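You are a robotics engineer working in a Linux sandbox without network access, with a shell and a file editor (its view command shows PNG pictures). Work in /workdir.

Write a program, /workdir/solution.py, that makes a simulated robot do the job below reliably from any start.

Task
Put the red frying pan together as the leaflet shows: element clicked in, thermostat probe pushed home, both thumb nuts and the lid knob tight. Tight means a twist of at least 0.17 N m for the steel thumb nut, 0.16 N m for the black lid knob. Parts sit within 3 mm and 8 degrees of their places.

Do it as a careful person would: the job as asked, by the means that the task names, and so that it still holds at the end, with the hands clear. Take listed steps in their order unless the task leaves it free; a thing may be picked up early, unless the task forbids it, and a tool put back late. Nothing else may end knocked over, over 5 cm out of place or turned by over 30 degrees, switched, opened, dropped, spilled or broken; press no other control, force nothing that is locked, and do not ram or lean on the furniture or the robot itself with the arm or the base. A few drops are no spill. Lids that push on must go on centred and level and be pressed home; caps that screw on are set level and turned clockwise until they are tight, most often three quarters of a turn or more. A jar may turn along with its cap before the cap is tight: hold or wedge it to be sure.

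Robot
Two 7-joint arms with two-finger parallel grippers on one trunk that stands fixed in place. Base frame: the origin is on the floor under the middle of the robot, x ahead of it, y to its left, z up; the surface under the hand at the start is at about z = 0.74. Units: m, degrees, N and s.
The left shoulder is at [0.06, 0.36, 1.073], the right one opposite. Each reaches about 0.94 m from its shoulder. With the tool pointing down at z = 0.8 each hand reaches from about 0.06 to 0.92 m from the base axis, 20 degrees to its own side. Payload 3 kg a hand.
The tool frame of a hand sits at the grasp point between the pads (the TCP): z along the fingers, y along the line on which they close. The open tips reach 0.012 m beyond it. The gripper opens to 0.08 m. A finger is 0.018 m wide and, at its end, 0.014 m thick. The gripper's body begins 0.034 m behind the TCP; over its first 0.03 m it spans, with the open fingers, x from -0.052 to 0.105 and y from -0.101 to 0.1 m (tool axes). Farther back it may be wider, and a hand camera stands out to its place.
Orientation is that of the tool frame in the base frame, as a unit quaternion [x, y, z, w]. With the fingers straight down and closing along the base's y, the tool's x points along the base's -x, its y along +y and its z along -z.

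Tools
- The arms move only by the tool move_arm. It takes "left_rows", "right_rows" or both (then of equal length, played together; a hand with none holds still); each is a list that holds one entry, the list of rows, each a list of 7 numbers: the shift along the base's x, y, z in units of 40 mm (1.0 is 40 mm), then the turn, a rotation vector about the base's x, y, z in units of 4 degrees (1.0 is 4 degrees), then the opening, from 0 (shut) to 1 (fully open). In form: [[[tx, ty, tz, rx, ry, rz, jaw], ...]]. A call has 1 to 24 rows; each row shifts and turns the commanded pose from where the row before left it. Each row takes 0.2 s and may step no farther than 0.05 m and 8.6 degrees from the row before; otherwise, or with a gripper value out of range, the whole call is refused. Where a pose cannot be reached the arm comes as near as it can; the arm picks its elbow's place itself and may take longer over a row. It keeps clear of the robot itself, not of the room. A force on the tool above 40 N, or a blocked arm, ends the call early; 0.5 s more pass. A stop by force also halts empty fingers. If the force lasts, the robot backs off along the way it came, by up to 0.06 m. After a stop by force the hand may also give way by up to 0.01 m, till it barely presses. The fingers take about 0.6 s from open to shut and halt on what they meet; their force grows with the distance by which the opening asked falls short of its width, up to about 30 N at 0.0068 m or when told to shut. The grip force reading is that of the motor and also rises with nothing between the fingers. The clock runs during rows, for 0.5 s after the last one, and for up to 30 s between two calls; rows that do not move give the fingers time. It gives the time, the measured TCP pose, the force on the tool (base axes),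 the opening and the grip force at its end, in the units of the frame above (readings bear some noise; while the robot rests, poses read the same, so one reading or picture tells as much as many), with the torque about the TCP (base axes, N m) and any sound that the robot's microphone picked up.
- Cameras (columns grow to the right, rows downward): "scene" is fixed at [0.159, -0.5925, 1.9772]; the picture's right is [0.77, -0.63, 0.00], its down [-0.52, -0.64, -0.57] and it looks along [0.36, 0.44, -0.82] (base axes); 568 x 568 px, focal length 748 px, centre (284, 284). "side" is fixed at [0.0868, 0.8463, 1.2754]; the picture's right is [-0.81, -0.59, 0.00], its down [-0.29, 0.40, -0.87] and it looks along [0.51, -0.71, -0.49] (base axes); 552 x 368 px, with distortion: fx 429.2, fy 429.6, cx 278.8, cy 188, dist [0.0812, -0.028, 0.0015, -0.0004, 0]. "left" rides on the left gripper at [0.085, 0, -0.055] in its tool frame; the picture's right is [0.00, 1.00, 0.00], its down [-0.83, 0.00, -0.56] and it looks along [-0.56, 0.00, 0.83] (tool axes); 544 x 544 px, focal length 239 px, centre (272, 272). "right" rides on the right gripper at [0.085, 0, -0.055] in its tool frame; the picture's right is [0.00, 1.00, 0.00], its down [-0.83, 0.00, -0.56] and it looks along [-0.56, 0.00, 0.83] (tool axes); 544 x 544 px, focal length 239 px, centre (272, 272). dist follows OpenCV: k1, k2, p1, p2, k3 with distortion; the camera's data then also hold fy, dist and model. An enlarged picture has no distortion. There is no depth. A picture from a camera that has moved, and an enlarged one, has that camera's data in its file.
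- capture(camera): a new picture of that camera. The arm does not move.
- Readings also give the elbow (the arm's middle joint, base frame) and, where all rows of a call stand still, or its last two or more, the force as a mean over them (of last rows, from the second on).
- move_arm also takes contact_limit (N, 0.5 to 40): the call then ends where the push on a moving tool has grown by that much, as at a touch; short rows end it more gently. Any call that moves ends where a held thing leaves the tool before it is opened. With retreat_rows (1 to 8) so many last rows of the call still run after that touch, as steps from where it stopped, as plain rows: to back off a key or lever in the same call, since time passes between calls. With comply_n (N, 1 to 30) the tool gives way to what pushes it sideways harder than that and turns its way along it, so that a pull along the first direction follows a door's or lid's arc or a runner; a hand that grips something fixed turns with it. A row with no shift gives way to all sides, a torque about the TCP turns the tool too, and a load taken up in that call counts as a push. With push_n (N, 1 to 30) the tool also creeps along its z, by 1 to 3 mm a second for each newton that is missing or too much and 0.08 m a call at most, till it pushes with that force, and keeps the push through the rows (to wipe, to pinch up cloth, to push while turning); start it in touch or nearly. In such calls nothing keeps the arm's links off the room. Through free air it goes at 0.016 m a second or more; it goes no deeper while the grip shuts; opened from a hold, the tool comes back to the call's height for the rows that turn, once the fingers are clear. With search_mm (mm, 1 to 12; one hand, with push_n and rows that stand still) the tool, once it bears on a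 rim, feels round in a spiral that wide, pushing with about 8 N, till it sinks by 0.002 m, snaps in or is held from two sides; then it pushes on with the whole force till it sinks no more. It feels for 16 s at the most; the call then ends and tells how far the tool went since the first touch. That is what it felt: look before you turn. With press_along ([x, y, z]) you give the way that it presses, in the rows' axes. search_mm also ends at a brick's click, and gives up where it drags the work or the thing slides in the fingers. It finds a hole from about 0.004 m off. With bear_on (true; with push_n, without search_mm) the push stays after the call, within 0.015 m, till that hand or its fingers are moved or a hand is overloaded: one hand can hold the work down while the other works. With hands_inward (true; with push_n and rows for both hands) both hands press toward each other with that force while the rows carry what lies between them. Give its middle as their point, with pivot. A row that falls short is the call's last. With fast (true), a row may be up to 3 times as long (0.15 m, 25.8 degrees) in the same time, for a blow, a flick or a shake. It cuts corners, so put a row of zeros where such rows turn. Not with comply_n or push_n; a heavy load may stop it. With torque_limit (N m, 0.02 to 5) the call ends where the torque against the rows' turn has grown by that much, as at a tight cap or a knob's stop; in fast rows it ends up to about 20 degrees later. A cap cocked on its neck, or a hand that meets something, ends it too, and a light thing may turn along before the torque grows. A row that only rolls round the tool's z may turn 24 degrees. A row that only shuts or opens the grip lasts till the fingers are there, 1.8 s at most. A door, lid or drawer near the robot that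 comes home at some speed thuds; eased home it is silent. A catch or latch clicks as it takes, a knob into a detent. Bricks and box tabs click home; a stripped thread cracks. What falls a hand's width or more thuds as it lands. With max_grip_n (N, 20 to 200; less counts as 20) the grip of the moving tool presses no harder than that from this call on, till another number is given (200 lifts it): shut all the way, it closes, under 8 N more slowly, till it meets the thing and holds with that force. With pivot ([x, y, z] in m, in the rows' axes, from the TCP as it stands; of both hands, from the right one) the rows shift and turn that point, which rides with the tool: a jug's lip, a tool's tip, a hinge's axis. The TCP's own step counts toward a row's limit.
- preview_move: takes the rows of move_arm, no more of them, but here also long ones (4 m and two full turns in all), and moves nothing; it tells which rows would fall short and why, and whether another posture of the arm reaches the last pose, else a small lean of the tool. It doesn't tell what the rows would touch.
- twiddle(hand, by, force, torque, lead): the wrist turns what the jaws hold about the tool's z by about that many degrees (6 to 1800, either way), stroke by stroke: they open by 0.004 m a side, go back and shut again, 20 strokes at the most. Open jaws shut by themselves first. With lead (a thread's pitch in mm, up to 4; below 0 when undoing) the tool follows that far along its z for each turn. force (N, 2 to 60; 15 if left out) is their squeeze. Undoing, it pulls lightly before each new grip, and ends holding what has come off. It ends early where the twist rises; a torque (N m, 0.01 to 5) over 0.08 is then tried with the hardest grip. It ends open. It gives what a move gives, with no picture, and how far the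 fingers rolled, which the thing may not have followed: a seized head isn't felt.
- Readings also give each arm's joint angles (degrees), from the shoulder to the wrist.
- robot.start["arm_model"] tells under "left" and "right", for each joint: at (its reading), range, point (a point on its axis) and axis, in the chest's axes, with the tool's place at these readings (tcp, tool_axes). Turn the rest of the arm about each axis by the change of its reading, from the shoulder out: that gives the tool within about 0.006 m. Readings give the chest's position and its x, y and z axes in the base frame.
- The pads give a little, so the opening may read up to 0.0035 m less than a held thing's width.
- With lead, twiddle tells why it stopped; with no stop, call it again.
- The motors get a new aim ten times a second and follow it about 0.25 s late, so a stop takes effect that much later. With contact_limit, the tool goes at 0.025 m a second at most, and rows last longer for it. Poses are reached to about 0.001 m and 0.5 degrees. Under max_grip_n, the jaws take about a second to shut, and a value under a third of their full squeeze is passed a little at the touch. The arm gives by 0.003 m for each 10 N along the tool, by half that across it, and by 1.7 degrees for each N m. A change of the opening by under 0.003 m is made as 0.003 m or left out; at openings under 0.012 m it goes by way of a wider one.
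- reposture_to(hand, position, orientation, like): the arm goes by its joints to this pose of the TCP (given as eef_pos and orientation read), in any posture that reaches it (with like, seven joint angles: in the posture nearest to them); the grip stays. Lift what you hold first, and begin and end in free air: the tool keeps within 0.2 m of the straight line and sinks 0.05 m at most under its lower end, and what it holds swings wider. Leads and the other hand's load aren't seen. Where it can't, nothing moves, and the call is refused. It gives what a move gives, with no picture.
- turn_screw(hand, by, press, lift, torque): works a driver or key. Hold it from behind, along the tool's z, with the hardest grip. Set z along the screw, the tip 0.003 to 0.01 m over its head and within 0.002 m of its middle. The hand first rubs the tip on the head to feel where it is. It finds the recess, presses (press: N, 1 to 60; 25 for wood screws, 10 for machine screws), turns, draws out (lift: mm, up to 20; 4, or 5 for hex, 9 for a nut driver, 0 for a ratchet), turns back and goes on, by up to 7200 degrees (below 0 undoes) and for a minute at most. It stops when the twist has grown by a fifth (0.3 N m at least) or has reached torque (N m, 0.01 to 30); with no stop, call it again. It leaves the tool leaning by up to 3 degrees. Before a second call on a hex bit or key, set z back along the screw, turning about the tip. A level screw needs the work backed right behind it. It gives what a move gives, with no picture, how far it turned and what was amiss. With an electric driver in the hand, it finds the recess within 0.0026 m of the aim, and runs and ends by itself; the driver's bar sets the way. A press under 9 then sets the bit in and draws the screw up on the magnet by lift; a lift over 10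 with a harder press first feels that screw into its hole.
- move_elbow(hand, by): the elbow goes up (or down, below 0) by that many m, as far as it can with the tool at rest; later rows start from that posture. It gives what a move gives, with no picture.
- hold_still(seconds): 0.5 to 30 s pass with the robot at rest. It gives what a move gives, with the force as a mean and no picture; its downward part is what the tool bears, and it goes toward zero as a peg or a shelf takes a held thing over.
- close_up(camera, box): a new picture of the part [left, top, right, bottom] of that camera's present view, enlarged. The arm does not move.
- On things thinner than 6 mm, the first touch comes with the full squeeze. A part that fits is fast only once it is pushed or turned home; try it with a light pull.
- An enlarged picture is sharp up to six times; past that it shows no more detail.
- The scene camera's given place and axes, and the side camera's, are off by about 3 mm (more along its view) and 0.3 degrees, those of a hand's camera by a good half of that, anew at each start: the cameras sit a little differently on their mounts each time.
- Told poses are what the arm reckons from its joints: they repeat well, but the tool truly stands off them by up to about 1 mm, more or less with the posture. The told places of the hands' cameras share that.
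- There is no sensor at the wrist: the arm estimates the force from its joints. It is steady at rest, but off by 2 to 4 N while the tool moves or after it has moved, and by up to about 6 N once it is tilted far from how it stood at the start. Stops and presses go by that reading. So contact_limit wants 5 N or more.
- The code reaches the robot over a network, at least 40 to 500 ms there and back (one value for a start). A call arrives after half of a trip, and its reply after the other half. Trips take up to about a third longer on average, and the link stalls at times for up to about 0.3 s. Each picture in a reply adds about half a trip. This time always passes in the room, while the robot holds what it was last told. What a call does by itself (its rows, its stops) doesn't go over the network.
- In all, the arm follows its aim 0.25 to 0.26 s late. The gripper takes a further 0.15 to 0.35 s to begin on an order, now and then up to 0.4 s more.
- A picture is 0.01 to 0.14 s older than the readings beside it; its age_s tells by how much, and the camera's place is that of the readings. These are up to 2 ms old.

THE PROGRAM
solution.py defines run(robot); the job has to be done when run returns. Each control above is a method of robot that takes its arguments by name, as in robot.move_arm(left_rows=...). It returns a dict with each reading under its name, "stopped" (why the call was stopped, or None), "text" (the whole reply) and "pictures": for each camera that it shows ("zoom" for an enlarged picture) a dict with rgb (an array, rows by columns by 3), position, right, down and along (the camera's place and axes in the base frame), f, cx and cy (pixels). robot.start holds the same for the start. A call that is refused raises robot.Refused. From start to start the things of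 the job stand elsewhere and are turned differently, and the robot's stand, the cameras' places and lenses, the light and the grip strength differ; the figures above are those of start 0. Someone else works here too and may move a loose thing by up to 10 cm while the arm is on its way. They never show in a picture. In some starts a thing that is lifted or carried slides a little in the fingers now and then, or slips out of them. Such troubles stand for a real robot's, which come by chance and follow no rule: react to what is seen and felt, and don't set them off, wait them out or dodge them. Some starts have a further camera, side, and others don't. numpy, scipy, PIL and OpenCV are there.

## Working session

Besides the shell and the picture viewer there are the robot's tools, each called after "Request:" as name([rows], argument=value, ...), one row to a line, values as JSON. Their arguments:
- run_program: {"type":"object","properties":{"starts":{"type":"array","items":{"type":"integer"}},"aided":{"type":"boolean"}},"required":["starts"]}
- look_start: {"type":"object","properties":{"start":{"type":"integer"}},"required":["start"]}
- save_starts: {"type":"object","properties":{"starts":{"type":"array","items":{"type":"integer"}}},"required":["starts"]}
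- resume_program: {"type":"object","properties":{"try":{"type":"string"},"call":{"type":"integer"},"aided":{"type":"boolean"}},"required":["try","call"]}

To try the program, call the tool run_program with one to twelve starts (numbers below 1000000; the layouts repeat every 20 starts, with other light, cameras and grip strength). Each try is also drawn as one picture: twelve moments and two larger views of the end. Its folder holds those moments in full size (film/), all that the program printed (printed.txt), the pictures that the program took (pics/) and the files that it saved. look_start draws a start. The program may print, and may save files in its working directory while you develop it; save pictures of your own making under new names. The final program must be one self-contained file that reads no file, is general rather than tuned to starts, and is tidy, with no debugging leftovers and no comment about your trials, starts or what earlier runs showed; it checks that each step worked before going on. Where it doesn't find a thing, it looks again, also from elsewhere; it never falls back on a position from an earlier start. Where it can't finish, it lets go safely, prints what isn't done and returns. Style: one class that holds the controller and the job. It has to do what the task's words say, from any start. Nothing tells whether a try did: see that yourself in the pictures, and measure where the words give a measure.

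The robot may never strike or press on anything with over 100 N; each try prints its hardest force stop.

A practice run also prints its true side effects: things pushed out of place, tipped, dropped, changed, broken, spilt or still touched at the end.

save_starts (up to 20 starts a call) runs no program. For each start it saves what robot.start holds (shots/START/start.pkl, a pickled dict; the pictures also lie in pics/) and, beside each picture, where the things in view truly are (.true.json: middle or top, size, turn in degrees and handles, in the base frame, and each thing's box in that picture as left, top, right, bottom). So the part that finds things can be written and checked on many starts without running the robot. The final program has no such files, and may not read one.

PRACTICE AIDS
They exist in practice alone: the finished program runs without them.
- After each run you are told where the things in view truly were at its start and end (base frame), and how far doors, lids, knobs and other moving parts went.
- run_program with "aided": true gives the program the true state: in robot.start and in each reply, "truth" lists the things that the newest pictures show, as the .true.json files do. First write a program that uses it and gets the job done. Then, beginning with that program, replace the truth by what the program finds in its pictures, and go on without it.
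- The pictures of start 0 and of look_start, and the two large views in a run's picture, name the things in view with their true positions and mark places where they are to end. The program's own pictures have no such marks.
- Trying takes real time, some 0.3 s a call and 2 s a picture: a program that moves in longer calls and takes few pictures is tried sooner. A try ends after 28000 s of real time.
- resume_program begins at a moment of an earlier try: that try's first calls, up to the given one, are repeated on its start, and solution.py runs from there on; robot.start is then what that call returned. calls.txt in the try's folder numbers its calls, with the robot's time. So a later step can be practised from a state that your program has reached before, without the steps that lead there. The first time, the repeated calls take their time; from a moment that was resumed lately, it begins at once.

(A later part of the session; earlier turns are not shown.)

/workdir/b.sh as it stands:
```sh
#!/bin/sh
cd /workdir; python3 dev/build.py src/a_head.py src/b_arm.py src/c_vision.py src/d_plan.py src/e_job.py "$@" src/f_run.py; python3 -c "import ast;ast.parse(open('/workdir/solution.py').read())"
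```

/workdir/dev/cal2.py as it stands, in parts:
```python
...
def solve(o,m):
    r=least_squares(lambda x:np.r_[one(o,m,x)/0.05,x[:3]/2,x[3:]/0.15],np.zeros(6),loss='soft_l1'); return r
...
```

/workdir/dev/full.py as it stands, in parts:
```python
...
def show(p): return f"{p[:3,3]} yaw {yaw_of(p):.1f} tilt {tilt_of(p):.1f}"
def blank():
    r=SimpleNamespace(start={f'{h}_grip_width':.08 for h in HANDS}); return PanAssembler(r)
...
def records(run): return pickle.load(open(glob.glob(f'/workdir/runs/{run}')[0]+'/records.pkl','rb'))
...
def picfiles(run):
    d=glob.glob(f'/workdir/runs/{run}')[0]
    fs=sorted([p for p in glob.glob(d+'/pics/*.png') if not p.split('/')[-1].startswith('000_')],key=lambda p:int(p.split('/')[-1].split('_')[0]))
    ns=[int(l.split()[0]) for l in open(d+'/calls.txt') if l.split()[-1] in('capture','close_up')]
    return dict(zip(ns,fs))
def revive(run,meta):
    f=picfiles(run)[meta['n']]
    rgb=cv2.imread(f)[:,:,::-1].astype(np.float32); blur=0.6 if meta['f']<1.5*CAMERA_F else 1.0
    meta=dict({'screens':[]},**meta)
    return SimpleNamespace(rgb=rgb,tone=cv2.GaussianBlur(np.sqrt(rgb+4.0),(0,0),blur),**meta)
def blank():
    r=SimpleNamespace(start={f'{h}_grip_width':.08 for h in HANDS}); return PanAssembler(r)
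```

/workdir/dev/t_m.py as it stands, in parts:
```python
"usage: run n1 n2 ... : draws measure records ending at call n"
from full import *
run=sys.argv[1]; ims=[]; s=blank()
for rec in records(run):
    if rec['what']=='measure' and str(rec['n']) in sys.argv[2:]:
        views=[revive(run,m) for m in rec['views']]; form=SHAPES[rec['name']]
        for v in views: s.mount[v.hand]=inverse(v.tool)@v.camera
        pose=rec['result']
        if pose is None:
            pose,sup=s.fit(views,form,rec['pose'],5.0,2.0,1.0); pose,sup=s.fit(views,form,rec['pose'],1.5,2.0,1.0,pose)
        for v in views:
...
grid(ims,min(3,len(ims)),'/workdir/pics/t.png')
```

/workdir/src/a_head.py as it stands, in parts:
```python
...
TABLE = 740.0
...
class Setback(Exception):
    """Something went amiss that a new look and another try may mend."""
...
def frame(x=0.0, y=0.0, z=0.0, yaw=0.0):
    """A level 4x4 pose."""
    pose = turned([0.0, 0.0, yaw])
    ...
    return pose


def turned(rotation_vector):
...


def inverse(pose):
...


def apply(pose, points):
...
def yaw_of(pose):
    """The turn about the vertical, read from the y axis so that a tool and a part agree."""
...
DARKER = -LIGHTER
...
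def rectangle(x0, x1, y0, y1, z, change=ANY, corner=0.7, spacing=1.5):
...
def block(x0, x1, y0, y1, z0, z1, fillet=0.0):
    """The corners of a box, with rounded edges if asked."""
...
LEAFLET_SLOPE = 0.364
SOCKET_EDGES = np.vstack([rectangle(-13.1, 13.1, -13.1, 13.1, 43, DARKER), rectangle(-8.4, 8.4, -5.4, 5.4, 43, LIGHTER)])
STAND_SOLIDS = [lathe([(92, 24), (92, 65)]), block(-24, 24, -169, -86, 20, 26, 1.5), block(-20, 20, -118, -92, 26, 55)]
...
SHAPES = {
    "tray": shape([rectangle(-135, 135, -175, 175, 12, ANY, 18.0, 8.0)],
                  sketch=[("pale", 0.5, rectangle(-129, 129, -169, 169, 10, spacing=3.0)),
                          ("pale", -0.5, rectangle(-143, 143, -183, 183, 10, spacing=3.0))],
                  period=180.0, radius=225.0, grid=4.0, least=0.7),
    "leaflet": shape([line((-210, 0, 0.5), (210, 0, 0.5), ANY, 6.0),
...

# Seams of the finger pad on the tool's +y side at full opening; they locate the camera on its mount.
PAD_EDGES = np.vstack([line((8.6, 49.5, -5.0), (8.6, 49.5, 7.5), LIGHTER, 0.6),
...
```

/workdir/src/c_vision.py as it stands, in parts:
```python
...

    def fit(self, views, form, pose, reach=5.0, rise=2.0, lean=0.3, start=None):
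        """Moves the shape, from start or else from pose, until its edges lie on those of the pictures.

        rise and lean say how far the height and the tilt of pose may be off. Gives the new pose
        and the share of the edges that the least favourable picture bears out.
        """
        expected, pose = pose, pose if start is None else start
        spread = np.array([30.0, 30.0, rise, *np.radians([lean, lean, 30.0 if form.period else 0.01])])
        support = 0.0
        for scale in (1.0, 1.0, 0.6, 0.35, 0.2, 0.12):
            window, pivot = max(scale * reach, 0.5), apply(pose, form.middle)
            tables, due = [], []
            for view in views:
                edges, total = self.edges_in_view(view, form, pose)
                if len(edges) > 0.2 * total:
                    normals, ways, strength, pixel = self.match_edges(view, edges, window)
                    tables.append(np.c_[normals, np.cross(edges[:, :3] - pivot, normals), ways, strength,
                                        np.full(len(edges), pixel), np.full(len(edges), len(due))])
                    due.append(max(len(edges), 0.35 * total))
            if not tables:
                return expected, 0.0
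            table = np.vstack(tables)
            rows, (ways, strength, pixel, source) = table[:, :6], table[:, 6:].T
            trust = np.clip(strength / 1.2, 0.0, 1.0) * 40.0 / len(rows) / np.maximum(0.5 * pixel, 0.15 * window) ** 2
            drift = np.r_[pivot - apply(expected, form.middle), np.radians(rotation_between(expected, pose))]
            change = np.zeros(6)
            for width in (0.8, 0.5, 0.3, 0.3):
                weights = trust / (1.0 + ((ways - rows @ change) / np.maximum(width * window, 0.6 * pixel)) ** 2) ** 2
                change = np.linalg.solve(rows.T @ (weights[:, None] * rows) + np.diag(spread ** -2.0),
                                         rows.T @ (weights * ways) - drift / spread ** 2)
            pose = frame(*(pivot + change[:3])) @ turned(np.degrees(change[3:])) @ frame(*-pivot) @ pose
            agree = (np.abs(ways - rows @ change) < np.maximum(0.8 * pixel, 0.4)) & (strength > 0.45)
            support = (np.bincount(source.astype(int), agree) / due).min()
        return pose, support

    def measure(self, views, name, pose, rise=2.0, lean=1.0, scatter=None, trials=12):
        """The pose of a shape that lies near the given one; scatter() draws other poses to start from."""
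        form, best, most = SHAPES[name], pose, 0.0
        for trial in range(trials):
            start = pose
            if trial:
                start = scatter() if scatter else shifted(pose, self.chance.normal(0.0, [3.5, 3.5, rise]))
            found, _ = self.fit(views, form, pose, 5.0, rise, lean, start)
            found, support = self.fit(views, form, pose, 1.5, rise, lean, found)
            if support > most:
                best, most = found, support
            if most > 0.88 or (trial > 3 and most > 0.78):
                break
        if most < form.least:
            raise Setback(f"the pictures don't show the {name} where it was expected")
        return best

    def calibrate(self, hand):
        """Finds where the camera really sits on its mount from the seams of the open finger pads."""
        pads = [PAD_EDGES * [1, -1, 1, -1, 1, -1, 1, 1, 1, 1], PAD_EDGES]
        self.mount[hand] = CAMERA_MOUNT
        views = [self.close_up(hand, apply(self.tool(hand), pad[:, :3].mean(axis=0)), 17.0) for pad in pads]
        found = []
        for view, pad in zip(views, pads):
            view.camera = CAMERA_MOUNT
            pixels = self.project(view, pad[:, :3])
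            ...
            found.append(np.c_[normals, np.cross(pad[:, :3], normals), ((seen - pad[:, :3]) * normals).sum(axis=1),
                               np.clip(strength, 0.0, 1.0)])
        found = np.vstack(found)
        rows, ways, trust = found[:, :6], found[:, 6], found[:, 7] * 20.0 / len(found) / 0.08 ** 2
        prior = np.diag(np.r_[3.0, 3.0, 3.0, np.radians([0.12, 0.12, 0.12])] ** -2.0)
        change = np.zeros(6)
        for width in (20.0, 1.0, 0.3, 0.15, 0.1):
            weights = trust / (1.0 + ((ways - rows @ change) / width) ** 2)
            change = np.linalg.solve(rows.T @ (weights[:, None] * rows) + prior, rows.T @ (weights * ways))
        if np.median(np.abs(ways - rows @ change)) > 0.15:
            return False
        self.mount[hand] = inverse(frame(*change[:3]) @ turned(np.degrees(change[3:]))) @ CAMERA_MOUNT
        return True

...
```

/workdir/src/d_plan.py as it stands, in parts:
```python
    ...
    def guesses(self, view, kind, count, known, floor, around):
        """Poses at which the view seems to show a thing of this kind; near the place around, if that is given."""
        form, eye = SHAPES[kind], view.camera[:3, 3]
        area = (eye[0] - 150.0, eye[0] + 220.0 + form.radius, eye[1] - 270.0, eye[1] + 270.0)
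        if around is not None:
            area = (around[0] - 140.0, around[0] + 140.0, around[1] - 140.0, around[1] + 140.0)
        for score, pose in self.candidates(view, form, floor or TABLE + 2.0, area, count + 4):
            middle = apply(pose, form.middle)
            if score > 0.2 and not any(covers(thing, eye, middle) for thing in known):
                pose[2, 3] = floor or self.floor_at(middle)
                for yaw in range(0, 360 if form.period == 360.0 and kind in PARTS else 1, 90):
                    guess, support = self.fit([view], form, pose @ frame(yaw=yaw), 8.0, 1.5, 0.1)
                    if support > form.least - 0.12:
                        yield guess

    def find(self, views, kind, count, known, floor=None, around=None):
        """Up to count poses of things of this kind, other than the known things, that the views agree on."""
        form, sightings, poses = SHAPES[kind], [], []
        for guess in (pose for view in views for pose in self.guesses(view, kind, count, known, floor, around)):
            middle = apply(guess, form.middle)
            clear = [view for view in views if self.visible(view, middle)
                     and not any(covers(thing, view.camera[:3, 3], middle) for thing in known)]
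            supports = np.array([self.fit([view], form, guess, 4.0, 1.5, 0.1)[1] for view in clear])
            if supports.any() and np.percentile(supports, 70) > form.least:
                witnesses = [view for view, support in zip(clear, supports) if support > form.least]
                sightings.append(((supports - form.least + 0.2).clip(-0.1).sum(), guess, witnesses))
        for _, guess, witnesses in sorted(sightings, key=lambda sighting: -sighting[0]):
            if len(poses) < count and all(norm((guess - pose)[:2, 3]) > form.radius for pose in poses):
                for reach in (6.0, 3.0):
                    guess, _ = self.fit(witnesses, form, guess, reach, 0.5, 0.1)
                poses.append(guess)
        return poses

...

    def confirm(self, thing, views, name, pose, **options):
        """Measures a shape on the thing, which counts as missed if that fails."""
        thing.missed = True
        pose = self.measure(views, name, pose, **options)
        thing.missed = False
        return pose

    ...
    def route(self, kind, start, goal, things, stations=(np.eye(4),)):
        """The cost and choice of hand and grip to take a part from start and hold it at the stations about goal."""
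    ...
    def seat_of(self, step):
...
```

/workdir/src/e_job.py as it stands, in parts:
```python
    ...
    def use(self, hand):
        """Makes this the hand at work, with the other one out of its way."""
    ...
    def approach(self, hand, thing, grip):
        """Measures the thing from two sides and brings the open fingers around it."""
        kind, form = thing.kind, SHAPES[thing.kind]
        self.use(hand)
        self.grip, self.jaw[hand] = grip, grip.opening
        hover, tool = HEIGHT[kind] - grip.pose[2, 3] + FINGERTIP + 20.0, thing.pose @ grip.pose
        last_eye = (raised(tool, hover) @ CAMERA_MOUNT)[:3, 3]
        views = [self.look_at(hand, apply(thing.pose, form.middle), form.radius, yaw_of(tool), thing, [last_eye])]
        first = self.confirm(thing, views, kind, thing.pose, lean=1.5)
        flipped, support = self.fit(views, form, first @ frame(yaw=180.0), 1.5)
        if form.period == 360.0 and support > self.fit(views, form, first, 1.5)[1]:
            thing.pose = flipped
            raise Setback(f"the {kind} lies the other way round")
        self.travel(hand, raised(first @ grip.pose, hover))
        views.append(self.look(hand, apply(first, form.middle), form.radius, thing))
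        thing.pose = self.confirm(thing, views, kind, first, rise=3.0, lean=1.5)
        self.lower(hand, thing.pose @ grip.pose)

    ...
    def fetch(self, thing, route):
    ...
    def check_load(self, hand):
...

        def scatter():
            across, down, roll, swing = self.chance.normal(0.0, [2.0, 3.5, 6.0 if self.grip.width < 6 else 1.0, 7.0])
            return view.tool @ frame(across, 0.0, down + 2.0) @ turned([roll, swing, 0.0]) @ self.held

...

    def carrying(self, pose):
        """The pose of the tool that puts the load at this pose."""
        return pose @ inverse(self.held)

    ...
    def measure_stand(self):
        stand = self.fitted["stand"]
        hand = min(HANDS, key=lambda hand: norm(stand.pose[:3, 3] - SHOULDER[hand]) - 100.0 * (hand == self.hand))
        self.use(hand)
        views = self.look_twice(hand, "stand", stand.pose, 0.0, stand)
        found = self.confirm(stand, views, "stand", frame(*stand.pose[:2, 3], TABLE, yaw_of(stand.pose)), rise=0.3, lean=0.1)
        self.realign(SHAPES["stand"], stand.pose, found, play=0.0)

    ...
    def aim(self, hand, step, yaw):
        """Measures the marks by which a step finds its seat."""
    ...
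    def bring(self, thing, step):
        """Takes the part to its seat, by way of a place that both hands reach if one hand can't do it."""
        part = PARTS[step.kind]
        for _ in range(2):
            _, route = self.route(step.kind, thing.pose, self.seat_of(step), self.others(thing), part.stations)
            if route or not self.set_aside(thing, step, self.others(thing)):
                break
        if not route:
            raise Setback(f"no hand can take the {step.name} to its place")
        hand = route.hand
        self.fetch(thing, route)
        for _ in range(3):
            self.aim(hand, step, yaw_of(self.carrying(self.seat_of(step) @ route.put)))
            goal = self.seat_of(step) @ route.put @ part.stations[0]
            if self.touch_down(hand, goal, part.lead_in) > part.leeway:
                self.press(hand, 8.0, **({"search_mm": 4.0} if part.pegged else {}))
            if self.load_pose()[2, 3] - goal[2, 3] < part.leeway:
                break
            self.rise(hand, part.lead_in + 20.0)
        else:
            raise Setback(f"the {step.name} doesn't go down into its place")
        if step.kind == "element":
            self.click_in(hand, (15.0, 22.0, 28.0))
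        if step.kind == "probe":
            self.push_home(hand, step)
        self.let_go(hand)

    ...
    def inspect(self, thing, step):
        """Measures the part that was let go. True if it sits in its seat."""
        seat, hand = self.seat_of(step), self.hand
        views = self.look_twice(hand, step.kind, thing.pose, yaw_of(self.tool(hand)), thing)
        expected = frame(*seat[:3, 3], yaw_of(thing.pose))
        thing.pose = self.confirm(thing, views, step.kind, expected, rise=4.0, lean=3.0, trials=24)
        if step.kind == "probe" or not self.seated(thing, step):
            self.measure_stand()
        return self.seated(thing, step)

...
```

Request:
run_program(starts=[47], aided=true)

```text
start 47: the program ran to its end; ended at 334 s after 157 calls; force stops 0; side effects: none; picture: runs/031_start47/film.png
truly, at the start (base frame, m): frying pan stand middle [0.497, 0.13, 0.783], turned -133.0 degrees; reflector dish middle [0.427, 0.521, 0.752], turned -92.0 degrees; red pan middle [0.598, 0.458, 0.772], turned -92.0 degrees; side handle middle [0.471, -0.124, 0.755], turned -90.0 degrees; side handle middle [0.393, -0.124, 0.755], turned -90.0 degrees; round glass lid middle [0.59, -0.248, 0.77], turned -90.0 degrees; grey thermostat probe middle [0.426, -0.225, 0.761], turned -90.0 degrees; heating element middle [0.429, 0.388, 0.755], turned -92.0 degrees; steel thumb nut middle [0.75, -0.194, 0.747], turned -105.0 degrees; steel thumb nut middle [0.554, -0.092, 0.751], turned 105.0 degrees; black lid knob middle [0.419, -0.328, 0.759], turned -115.0 degrees; cream enamel tray middle [0.515, -0.21, 0.746], turned -90.0 degrees; frying pan leaflet middle [0.828, 0.124, 0.873], turned -91.0 degrees; white enamel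 tray middle [0.522, 0.461, 0.746], turned -92.0 degrees
truly, at the end (base frame, m): frying pan stand middle [0.497, 0.13, 0.783], turned -133.0 degrees; reflector dish middle [0.527, 0.103, 0.778], turned -120.0 degrees; red pan middle [0.598, 0.458, 0.772], turned -92.0 degrees; side handle middle [0.471, -0.124, 0.755], turned -90.0 degrees; side handle middle [0.393, -0.124, 0.755], turned -90.0 degrees; round glass lid middle [0.59, -0.248, 0.77], turned -90.0 degrees; grey thermostat probe middle [0.426, -0.225, 0.761], turned -90.0 degrees; heating element middle [0.516, 0.209, 0.779], turned -112.0 degrees; steel thumb nut middle [0.75, -0.194, 0.747], turned -105.0 degrees; steel thumb nut middle [0.554, -0.092, 0.751], turned 105.0 degrees; black lid knob middle [0.419, -0.328, 0.759], turned -115.0 degrees; white enamel tray middle [0.522, 0.461, 0.746], turned -92.0 degrees
Trying again: the pictures don't show the element where it was expected
Trying again: the left hand was stopped on its way
Trying again: the element is nowhere to be seen
Trying again: the element is nowhere to be seen
Not done: element, pan, first handle, second handle, first nut, second nut, lid, knob, probe (the element is nowhere to be seen)
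```

```bash
cd /workdir; grep -v "find .* \[\]" runs/031_start47/log.txt | tail -n +15 | cut -c1-250
```

```text
  18    27 == place_stand  real 68
  23    69   M stand [21, 23] sup 0.60/12 [525.3 103.1 740.4] y-133.5 t0.0 d[-1.7 -1.   0.4] err [ 0.8 -1.3  0.4] y-0.5 truetilt 0
  23    69 == clear_the_way  real 93
  23    69 == fit_part dish real 94
  23    69  fetch dish left grip [ 0.  65.6 20.5] y180.0 t19.0 w 3.2
  25    76   M dish [25] sup 0.98/1 [426.8 521.2 744.3] y135.0 t0.3 d[0.4 1.1 0.4] err [-0.2  0.2  0.3] y0.0 truetilt 0
  27    81   M dish [25, 27] sup 0.83/5 [426.8 521.1 744.3] y135.0 t0.0 d[-0.  -0.1 -0. ] err [-0.2  0.1  0.3] y-0.0 truetilt 0
  34    91   M dish [34] sup 0.85/5 [424.4 520.  774.8] y135.1 t4.1 d[-0.9 -0.8 -3.2] err [-0.6 -1.   6.8] y-0.0 truetilt 4
  34    91   held off [ 1.3  1.6 -4. ] [3.9 0.5 0.1] w 2.7
  39   100   M socket [37, 39] sup 0.98/1 [525.  103.7 740.7] y-133.4 t0.2 d[-0.3  0.5  0.3] 
  41   103   M dish [41] sup 0.91/1 [524.9 103.6 838.1] y106.6 t12.4 d[-0.1 -0.  -0.4] err [-1.1 -0.4 20.1] y-0.0 truetilt 12
  41   103   held off [ 1.3  1.6 -4.4] [4.2 0.6 0.1] w 2.7
  43   108   touch_down -3.8 xy [ 0.2 -0.5]
  43   108   let_go [525.2 103.1 780.9] y106.5 t11.5
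  49   116   M dish [47, 49] sup 0.98/1 [526.7 103.1 770.6] y106.5 t0.1 d[ 1.7 -0.4 -0.1] err [-0.3  0.1  0.6] y0.0 truetilt 0
  49   116  inspect dish True [-0.9  1.5 -0.1] tilt 0.1
  49   116 == fit_part element real 146
  49   116  fetch element left grip [ 0.   0.  23.5] y-0.0 t0.0 w 19.5
  51   120   M element [51] sup 0.98/1 [429.6 388.  744.4] y-92.2 t0.3 d[0.  0.9 1.4] err [0.6 0.  0.4] y-0.2 truetilt 0
  53   122   M element [51, 53] sup 0.98/1 [429.7 388.  744.7] y-92.2 t0.4 d[ 0.1 -0.1  0.3] err [ 0.7 -0.   0.7] y-0.2 truetilt 0
  60   133   M element [60] sup 0.94/1 [429.4 387.5 779.9] y-92.3 t0.2 d[-0.1 -0.1  0. ] err [ 0.4 -0.5  0.9] y-0.3 truetilt 0
  60   133   held off [0.  0.  0.3] [-0.  -0.2  0.2] w 19.5
  64   139   M socket [62, 64] sup 0.76/12 [525.3 104.4 740.9] y-133.7 t0.9 d[0.3 0.8 0.2] 
  66   143   M element [66] sup 0.69/40 FAILED
  66   143 SETBACK the pictures don't show the element where it was expected
  66   143 BACK_OFF
  68   148    > move_arm l {} [473.2 267.1 859.5] y-111.3 t0.4 F [2.8, 0.6, 0.8] T [-0.05, 0.16, 0.01] w 0.0 STOP:w 8 (left hand): the held thing left the tool; the commanded pose is now the  
  68   148 BACK_OFF
  69   150 LOCATE element [473.4 267.1 740. ] y-111.2 t0.0
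  97   205 BACK_OFF
  98   212 LOCATE element [473.4 267.1 740. ] y-111.2 t0.0
 126   265 BACK_OFF
 127   271 LOCATE element [473.4 267.1 740. ] y-111.2 t0.0
 155   324 BACK_OFF
 157   334 END real 345
```

```bash
cd /workdir/dev; python3 t_m.py 031_start47 64 66; python3 - <<'E'
from full import *
f=picfiles('031_start47'); ks=sorted(f); k=[n for n in ks if n>69][:3]
a=cv2.imread('/workdir/pics/t.png'); b=np.hstack([cv2.imread(f[n]) for n in k]); cv2.imwrite('/workdir/pics/t.png',np.vstack([a,b])); print(k)
E
sed -n 60,72p ../runs/031_start47/calls.txt
```

```text
[71, 73, 75]
60 132.8 s close_up
61 137.2 s move_arm
62 137.3 s close_up
63 139.4 s move_arm
64 139.5 s close_up
65 142.8 s move_arm
66 142.9 s close_up
67 146.1 s move_arm
68 148.4 s move_arm
69 150.2 s move_arm
70 155.4 s move_arm
71 155.5 s close_up
72 158.1 s move_arm
```

View /workdir/pics/t.png

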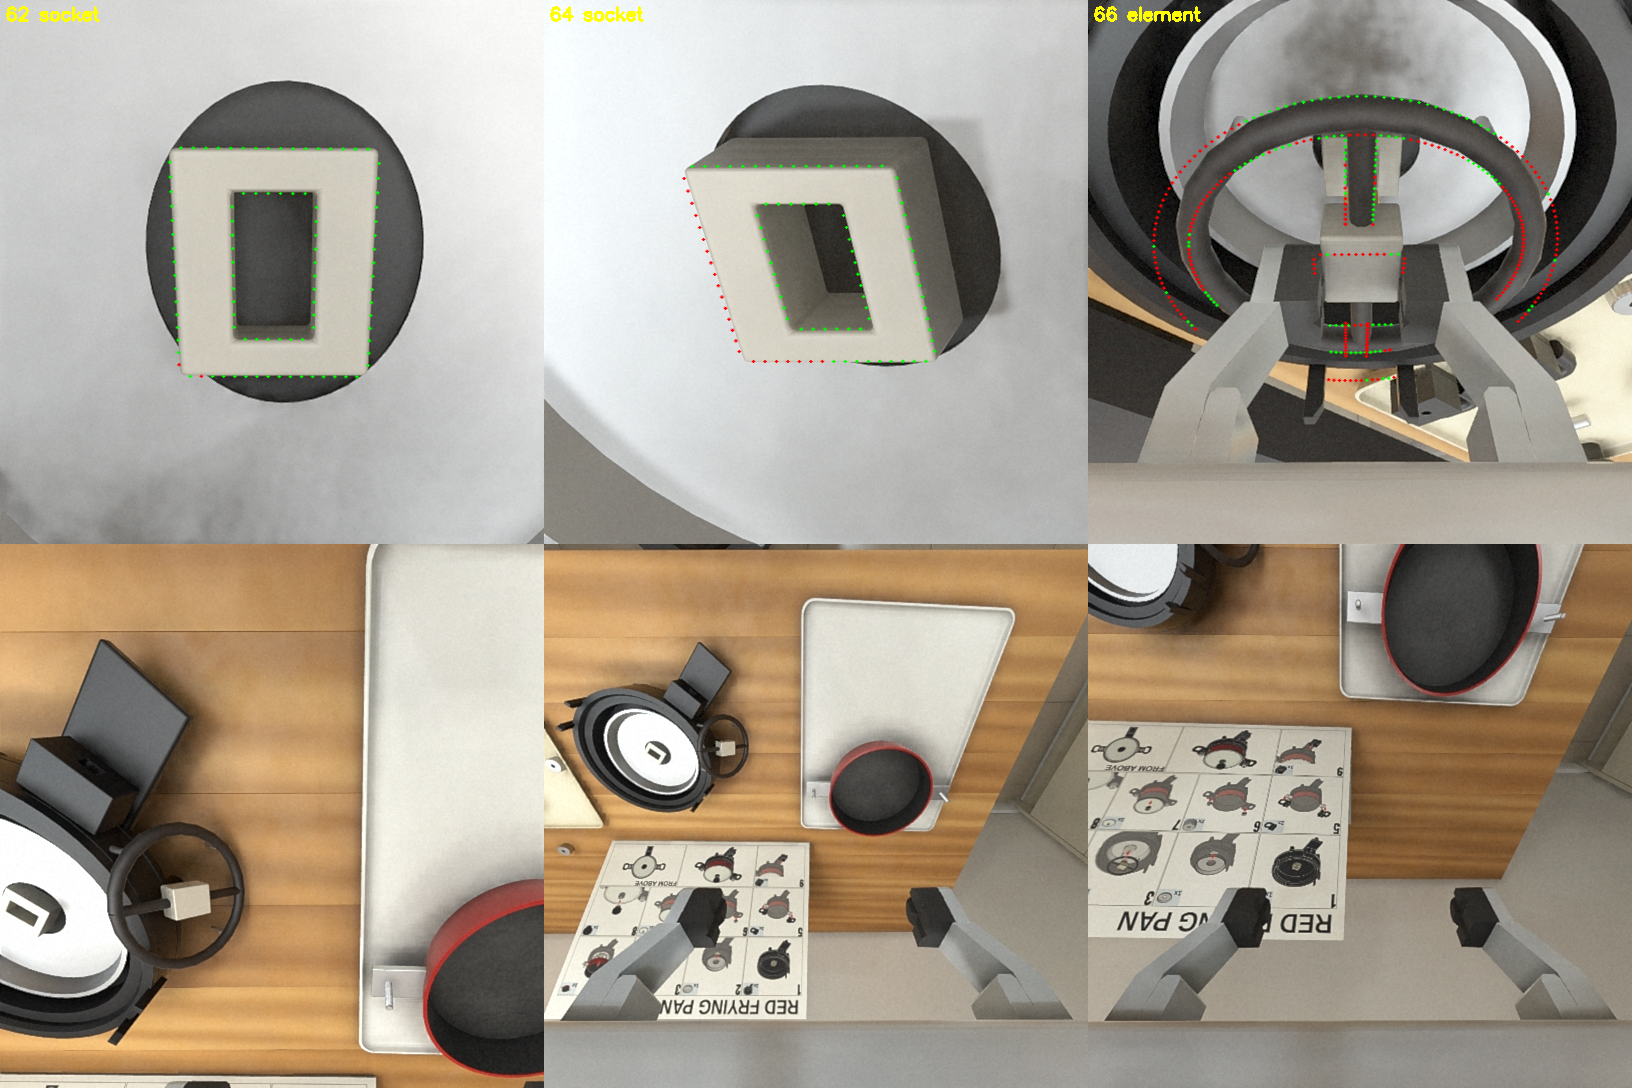

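```bash
cd /workdir; python3 - <<'E'
p='src/c_vision.py'; s=open(p).read()
a=s.index('    def fit(self'); b=s.index('        support = 0.0\n        for scale')
s=s[:a]+'''    def fit(self, views, form, expected, reach, spread, anchor=None, start=None):
        """Moves the shape, from start or else from where it is expected, until its edges lie on those of the pictures.

        spread says how far it may be off along and about the axes of anchor, a level frame at its middle
        if none is given. Gives the pose and the share of the edges that the least favourable picture bears out.
        """
        pose, middle = expected if start is None else start, apply(expected, form.middle)
        anchor = frame(*middle) if anchor is None else anchor
        axes = anchor[:3, :3].T
        doubt = np.block([[axes, np.cross(anchor[:3, 3] - middle, axes)], [np.zeros((3, 3)), axes]])
        doubt = np.vstack([doubt / np.r_[spread[:3], np.radians(spread[3:])][:, None],
                           np.r_[0.0, 0.0, 0.0, expected[:3, 2]] * (0.0 if form.period else 1000.0)])
        prior = doubt.T @ doubt
'''+s[b:]
s=s.replace("drift = np.r_[pivot - apply(expected, form.middle), np.radians","drift = np.r_[pivot - middle, np.radians")
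s=s.replace('''np.linalg.solve(rows.T @ (weights[:, None] * rows) + np.diag(spread ** -2.0),
                                         rows.T @ (weights * ways) - drift / spread ** 2)''','''np.linalg.solve(rows.T @ (weights[:, None] * rows) + prior,
                                         rows.T @ (weights * ways) - prior @ drift)''')
a=s.index('    def measure(self'); b=s.index('    def calibrate(')
s=s[:a]+'''    def measure(self, views, name, expected, spread=STANDING, anchor=None, least=None, trials=12):
        """The pose of a shape that lies near the expected one, from fits that start at several poses about it."""
        form, best, most = SHAPES[name], expected, 0.0
        least = least or form.least
        anchor = frame(*apply(expected, form.middle)) if anchor is None else anchor
        for trial in range(trials):
            draw = self.chance.normal(0.0, np.minimum(spread, (3.5, 3.5, 6.0, 10.0, 10.0, 2.0))) * (trial > 0)
            pose = anchor @ frame(*draw[:3]) @ turned(draw[3:]) @ inverse(anchor) @ expected
            for reach in (5.0, 1.5):
                pose, support = self.fit(views, form, expected, reach, spread, anchor, pose)
            if support > most:
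                best, most = pose, support
            if most > max(0.88 - 0.02 * trial, least + 0.1):
                break
        if most < least:
            raise Setback(f"the pictures don't show the {name} where it was expected")
        return best

'''+s[b:]
open(p,'w').write(s)

p='src/a_head.py'; s=open(p).read()
s=s.replace("rectangle(-13.1, 13.1, -13.1, 13.1, 43, DARKER)","rectangle(-13.1, 13.1, -13.1, 13.1, 43)")
s=s.replace('''# Seams of the finger pad''','''# How far a shape may be off, along and about x, y and z.
LEVEL = (30.0, 30.0, 1.5, 0.1, 0.1, 30.0)
STANDING = (30.0, 30.0, 2.0, 1.0, 1.0, 30.0)
SETTLING = (30.0, 30.0, 4.0, 3.0, 3.0, 30.0)
GRIPPED = (3.5, 0.5, 5.0, 1.0, 8.0, 1.5)
PINCHED = (3.5, 1.0, 5.0, 6.0, 8.0, 1.5)

# Seams of the finger pad''')
open(p,'w').write(s)

p='src/d_plan.py'; s=open(p).read()
s=s.replace("8.0, 1.5, 0.1)","8.0, LEVEL)").replace("4.0, 1.5, 0.1)","4.0, LEVEL)").replace("reach, 0.5, 0.1)","reach, LEVEL)")
s=s.replace("                poses.append(guess)\n","                poses.append(guess)\n")
s=s.replace('''    def confirm(self, thing, views, name, pose, **options):''','''    def confirm(self, thing, views, name, pose, spread=STANDING):''').replace("self.measure(views, name, pose, **options)","self.measure(views, name, pose, spread, trials=20)")
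open(p,'w').write(s)

p='src/e_job.py'; s=open(p).read()
s=s.replace("self.confirm(thing, views, kind, thing.pose, lean=1.5)","self.confirm(thing, views, kind, thing.pose)")
s=s.replace("first @ frame(yaw=180.0), 1.5)","first @ frame(yaw=180.0), 1.5, STANDING)").replace("self.fit(views, form, first, 1.5)[1]","self.fit(views, form, first, 1.5, STANDING)[1]")
s=s.replace("self.confirm(thing, views, kind, first, rise=3.0, lean=1.5)","self.confirm(thing, views, kind, first, SETTLING)")
s=s.replace('''frame(*stand.pose[:2, 3], TABLE, yaw_of(stand.pose)), rise=0.3, lean=0.1)''','''stand.pose, LEVEL)''')
s=s.replace("expected, rise=4.0, lean=3.0, trials=24)","expected, SETTLING)")
a=s.index("\n        def scatter():"); b=s.index("    def carrying(")
s=s[:a]+'''        spread = PINCHED if self.grip.width < 6.0 else GRIPPED
        self.held = inverse(view.tool) @ self.measure([view], kind, view.tool @ self.held, spread, view.tool, 0.5, 50)

'''+s[b:]
s=s.replace('''        hand = route.hand
        self.fetch(thing, route)
        for _ in range(3):
            self.aim(hand, step, yaw_of(self.carrying(self.seat_of(step) @ route.put)))
            goal''','''        hand = route.hand
        self.use(hand)
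        for _ in range(3):
            self.aim(hand, step, yaw_of(self.seat_of(step) @ route.put @ route.grip.pose))
            if not self.load:
                self.fetch(thing, route)
            goal''')
open(p,'w').write(s)
p='dev/t_m.py'; s=open(p).read()
s=s.replace("pose,sup=s.fit(views,form,rec['pose'],5.0,2.0,1.0); pose,sup=s.fit(views,form,rec['pose'],1.5,2.0,1.0,pose)","a=list(rec['a'])+[STANDING,None][len(rec['a']):]; pose=s.measure(views,rec['name'],rec['pose'],a[0],a[1],0.01,40) if 0 else best_of(s,views,form,rec['pose'],a[0],a[1])")
open(p,'w').write(s)
open('dev/full.py','a').write('''
def best_of(s,views,form,expected,spread,anchor,trials=30):
    best=(0,expected); anchor=frame(*apply(expected,form.middle)) if anchor is None else anchor
    for trial in range(trials):
        d=s.chance.normal(0.0,np.minimum(spread,(3.5,3.5,6.0,10.0,10.0,2.0)))*(trial>0)
        pose=anchor@frame(*d[:3])@turned(d[3:])@inverse(anchor)@expected
        for reach in (5.0,1.5): pose,sup=s.fit(views,form,expected,reach,spread,anchor,pose)
        if sup>best[0]: best=(sup,pose)
    print('best',round(best[0],2),show(best[1])); return best[1]
''')
E
cat > dev/t_d.py <<'E'
from full import *
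s=blank(); run='031_start47'
rec=[r for r in records(run) if r['n']==66][0]; v=revive(run,rec['views'][0]); s.mount[v.hand]=inverse(v.tool)@v.camera
t0=time.time(); p=s.measure([v],'element',rec['pose'],GRIPPED,v.tool,0.5,50); print(time.time()-t0,show(p),(p-rec['pose'])[:3,3],s.fit([v],SHAPES['element'],p,1.5,GRIPPED,v.tool)[1]); print([ (t['centre'],t['tilt'],t['foot_top_z']) for t in v.truth if 'element' in t['name']])
cv2.imwrite('/workdir/pics/t.png',draw(s,v,SHAPES['element'],p))
E
cd dev; python3 t_d.py; cd ..; ./b.sh dev/log.py
```

```text
0.4077134132385254 [524.2 103.1 802.2] yaw -133.4 tilt 1.1 [-0.4 -0.2 -6.2] 0.6916167664670658
[([0.525, 0.103, 0.813], 1, [0.8, 0.825])]
```

Request:
run_program(starts=[44,42], aided=true)

```text
start 44: the program ran to its end; ended at 1562 s after 470 calls; force stops 1, the hardest at 67 N; side effects: none; picture: runs/032_start44/film.png
truly, at the start (base frame, m): frying pan stand middle [0.458, 0.078, 0.783], turned 179.0 degrees; reflector dish middle [0.423, 0.427, 0.752], turned -89.0 degrees; red pan middle [0.599, 0.376, 0.772], turned -89.0 degrees; side handle middle [0.471, -0.174, 0.755], turned -90.0 degrees; side handle middle [0.382, -0.162, 0.755], turned 80.0 degrees; round glass lid middle [0.59, -0.298, 0.77], turned -90.0 degrees; grey thermostat probe middle [0.426, -0.275, 0.761], turned -90.0 degrees; heating element middle [0.434, 0.295, 0.755], turned -89.0 degrees; steel thumb nut middle [0.651, -0.182, 0.751], turned 88.0 degrees; steel thumb nut middle [0.61, -0.074, 0.747], turned 168.0 degrees; black lid knob middle [0.428, -0.335, 0.759], turned -73.0 degrees; frying pan leaflet middle [0.852, 0.085, 0.873], turned -97.0 degrees; cream enamel tray middle [0.515, -0.26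, 0.746], turned -90.0 degrees; white enamel tray middle [0.523, 0.374, 0.746], turned -89.0 degrees
truly, at the end (base frame, m): frying pan stand middle [0.455, 0.083, 0.782], turned 178.0 degrees; reflector dish middle [0.453, 0.043, 0.778], turned -106.0 degrees; red pan middle [0.454, 0.044, 0.826], turned 177.0 degrees; side handle middle [0.585, 0.04, 0.829], turned -2.0 degrees; side handle middle [0.323, 0.049, 0.829], turned 178.0 degrees; round glass lid middle [0.454, 0.045, 0.863], turned -47.0 degrees; grey thermostat probe middle [0.459, 0.177, 0.785], turned 177.0 degrees; heating element middle [0.453, 0.044, 0.785], turned -2.0 degrees; steel thumb nut middle [0.342, 0.049, 0.849], turned 156.0 degrees; steel thumb nut middle [0.566, 0.039, 0.849], turned 84.0 degrees; black lid knob middle [0.454, 0.045, 0.892], turned -46.0 degrees
Trying again: the right hand was stopped on its way
Trying again: the pictures don't show the stand where it was expected
Trying again: the pan is nowhere to be seen
Trying again: the pan is nowhere to be seen
Trying again: the pan is nowhere to be seen
Not done: probe (the pan is nowhere to be seen)

start 42: the program ran to its end; ended at 1283 s after 428 calls; force stops 0; side effects: none; picture: runs/032_start42/film.png
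truly, at the start (base frame, m): frying pan stand middle [0.612, 0.092, 0.783], turned 77.0 degrees; reflector dish middle [0.529, 0.426, 0.752], turned -88.0 degrees; red pan middle [0.705, 0.376, 0.772], turned -88.0 degrees; side handle middle [0.571, -0.174, 0.755], turned -90.0 degrees; side handle middle [0.493, -0.174, 0.755], turned -90.0 degrees; round glass lid middle [0.69, -0.298, 0.77], turned -90.0 degrees; grey thermostat probe middle [0.526, -0.275, 0.761], turned -90.0 degrees; heating element middle [0.541, 0.294, 0.755], turned -88.0 degrees; steel thumb nut middle [0.772, -0.148, 0.751], turned -78.0 degrees; steel thumb nut middle [0.641, -0.15, 0.751], turned 77.0 degrees; black lid knob middle [0.506, -0.337, 0.759], turned 22.0 degrees; cream enamel tray middle [0.615, -0.26, 0.746], turned -90.0 degrees; white enamel tray middle [0.629, 0.374, 0.746], turned -88.0 degrees; frying pan leaflet middle [0.949, 0.114, 0.873], turned -92.0 degrees
truly, at the end (base frame, m): frying pan stand middle [0.612, 0.092, 0.782], turned 76.0 degrees; reflector dish middle [0.575, 0.102, 0.778], turned -119.0 degrees; red pan middle [0.575, 0.102, 0.826], turned -104.0 degrees; side handle middle [0.605, 0.23, 0.829], turned 77.0 degrees; side handle middle [0.544, -0.025, 0.829], turned -104.0 degrees; round glass lid middle [0.575, 0.103, 0.863], turned 62.0 degrees; grey thermostat probe middle [0.526, -0.275, 0.761], turned -90.0 degrees; heating element middle [0.574, 0.101, 0.785], turned -104.0 degrees; steel thumb nut middle [0.548, -0.006, 0.849], turned -81.0 degrees; steel thumb nut middle [0.602, 0.211, 0.849], turned 88.0 degrees; black lid knob middle [0.575, 0.103, 0.892], turned 159.0 degrees
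Trying again: the pictures don't show the port where it was expected
Trying again: the pan is nowhere to be seen
Trying again: the pan is nowhere to be seen
Trying again: the pan is nowhere to be seen
Not done: probe (the pan is nowhere to be seen)
```

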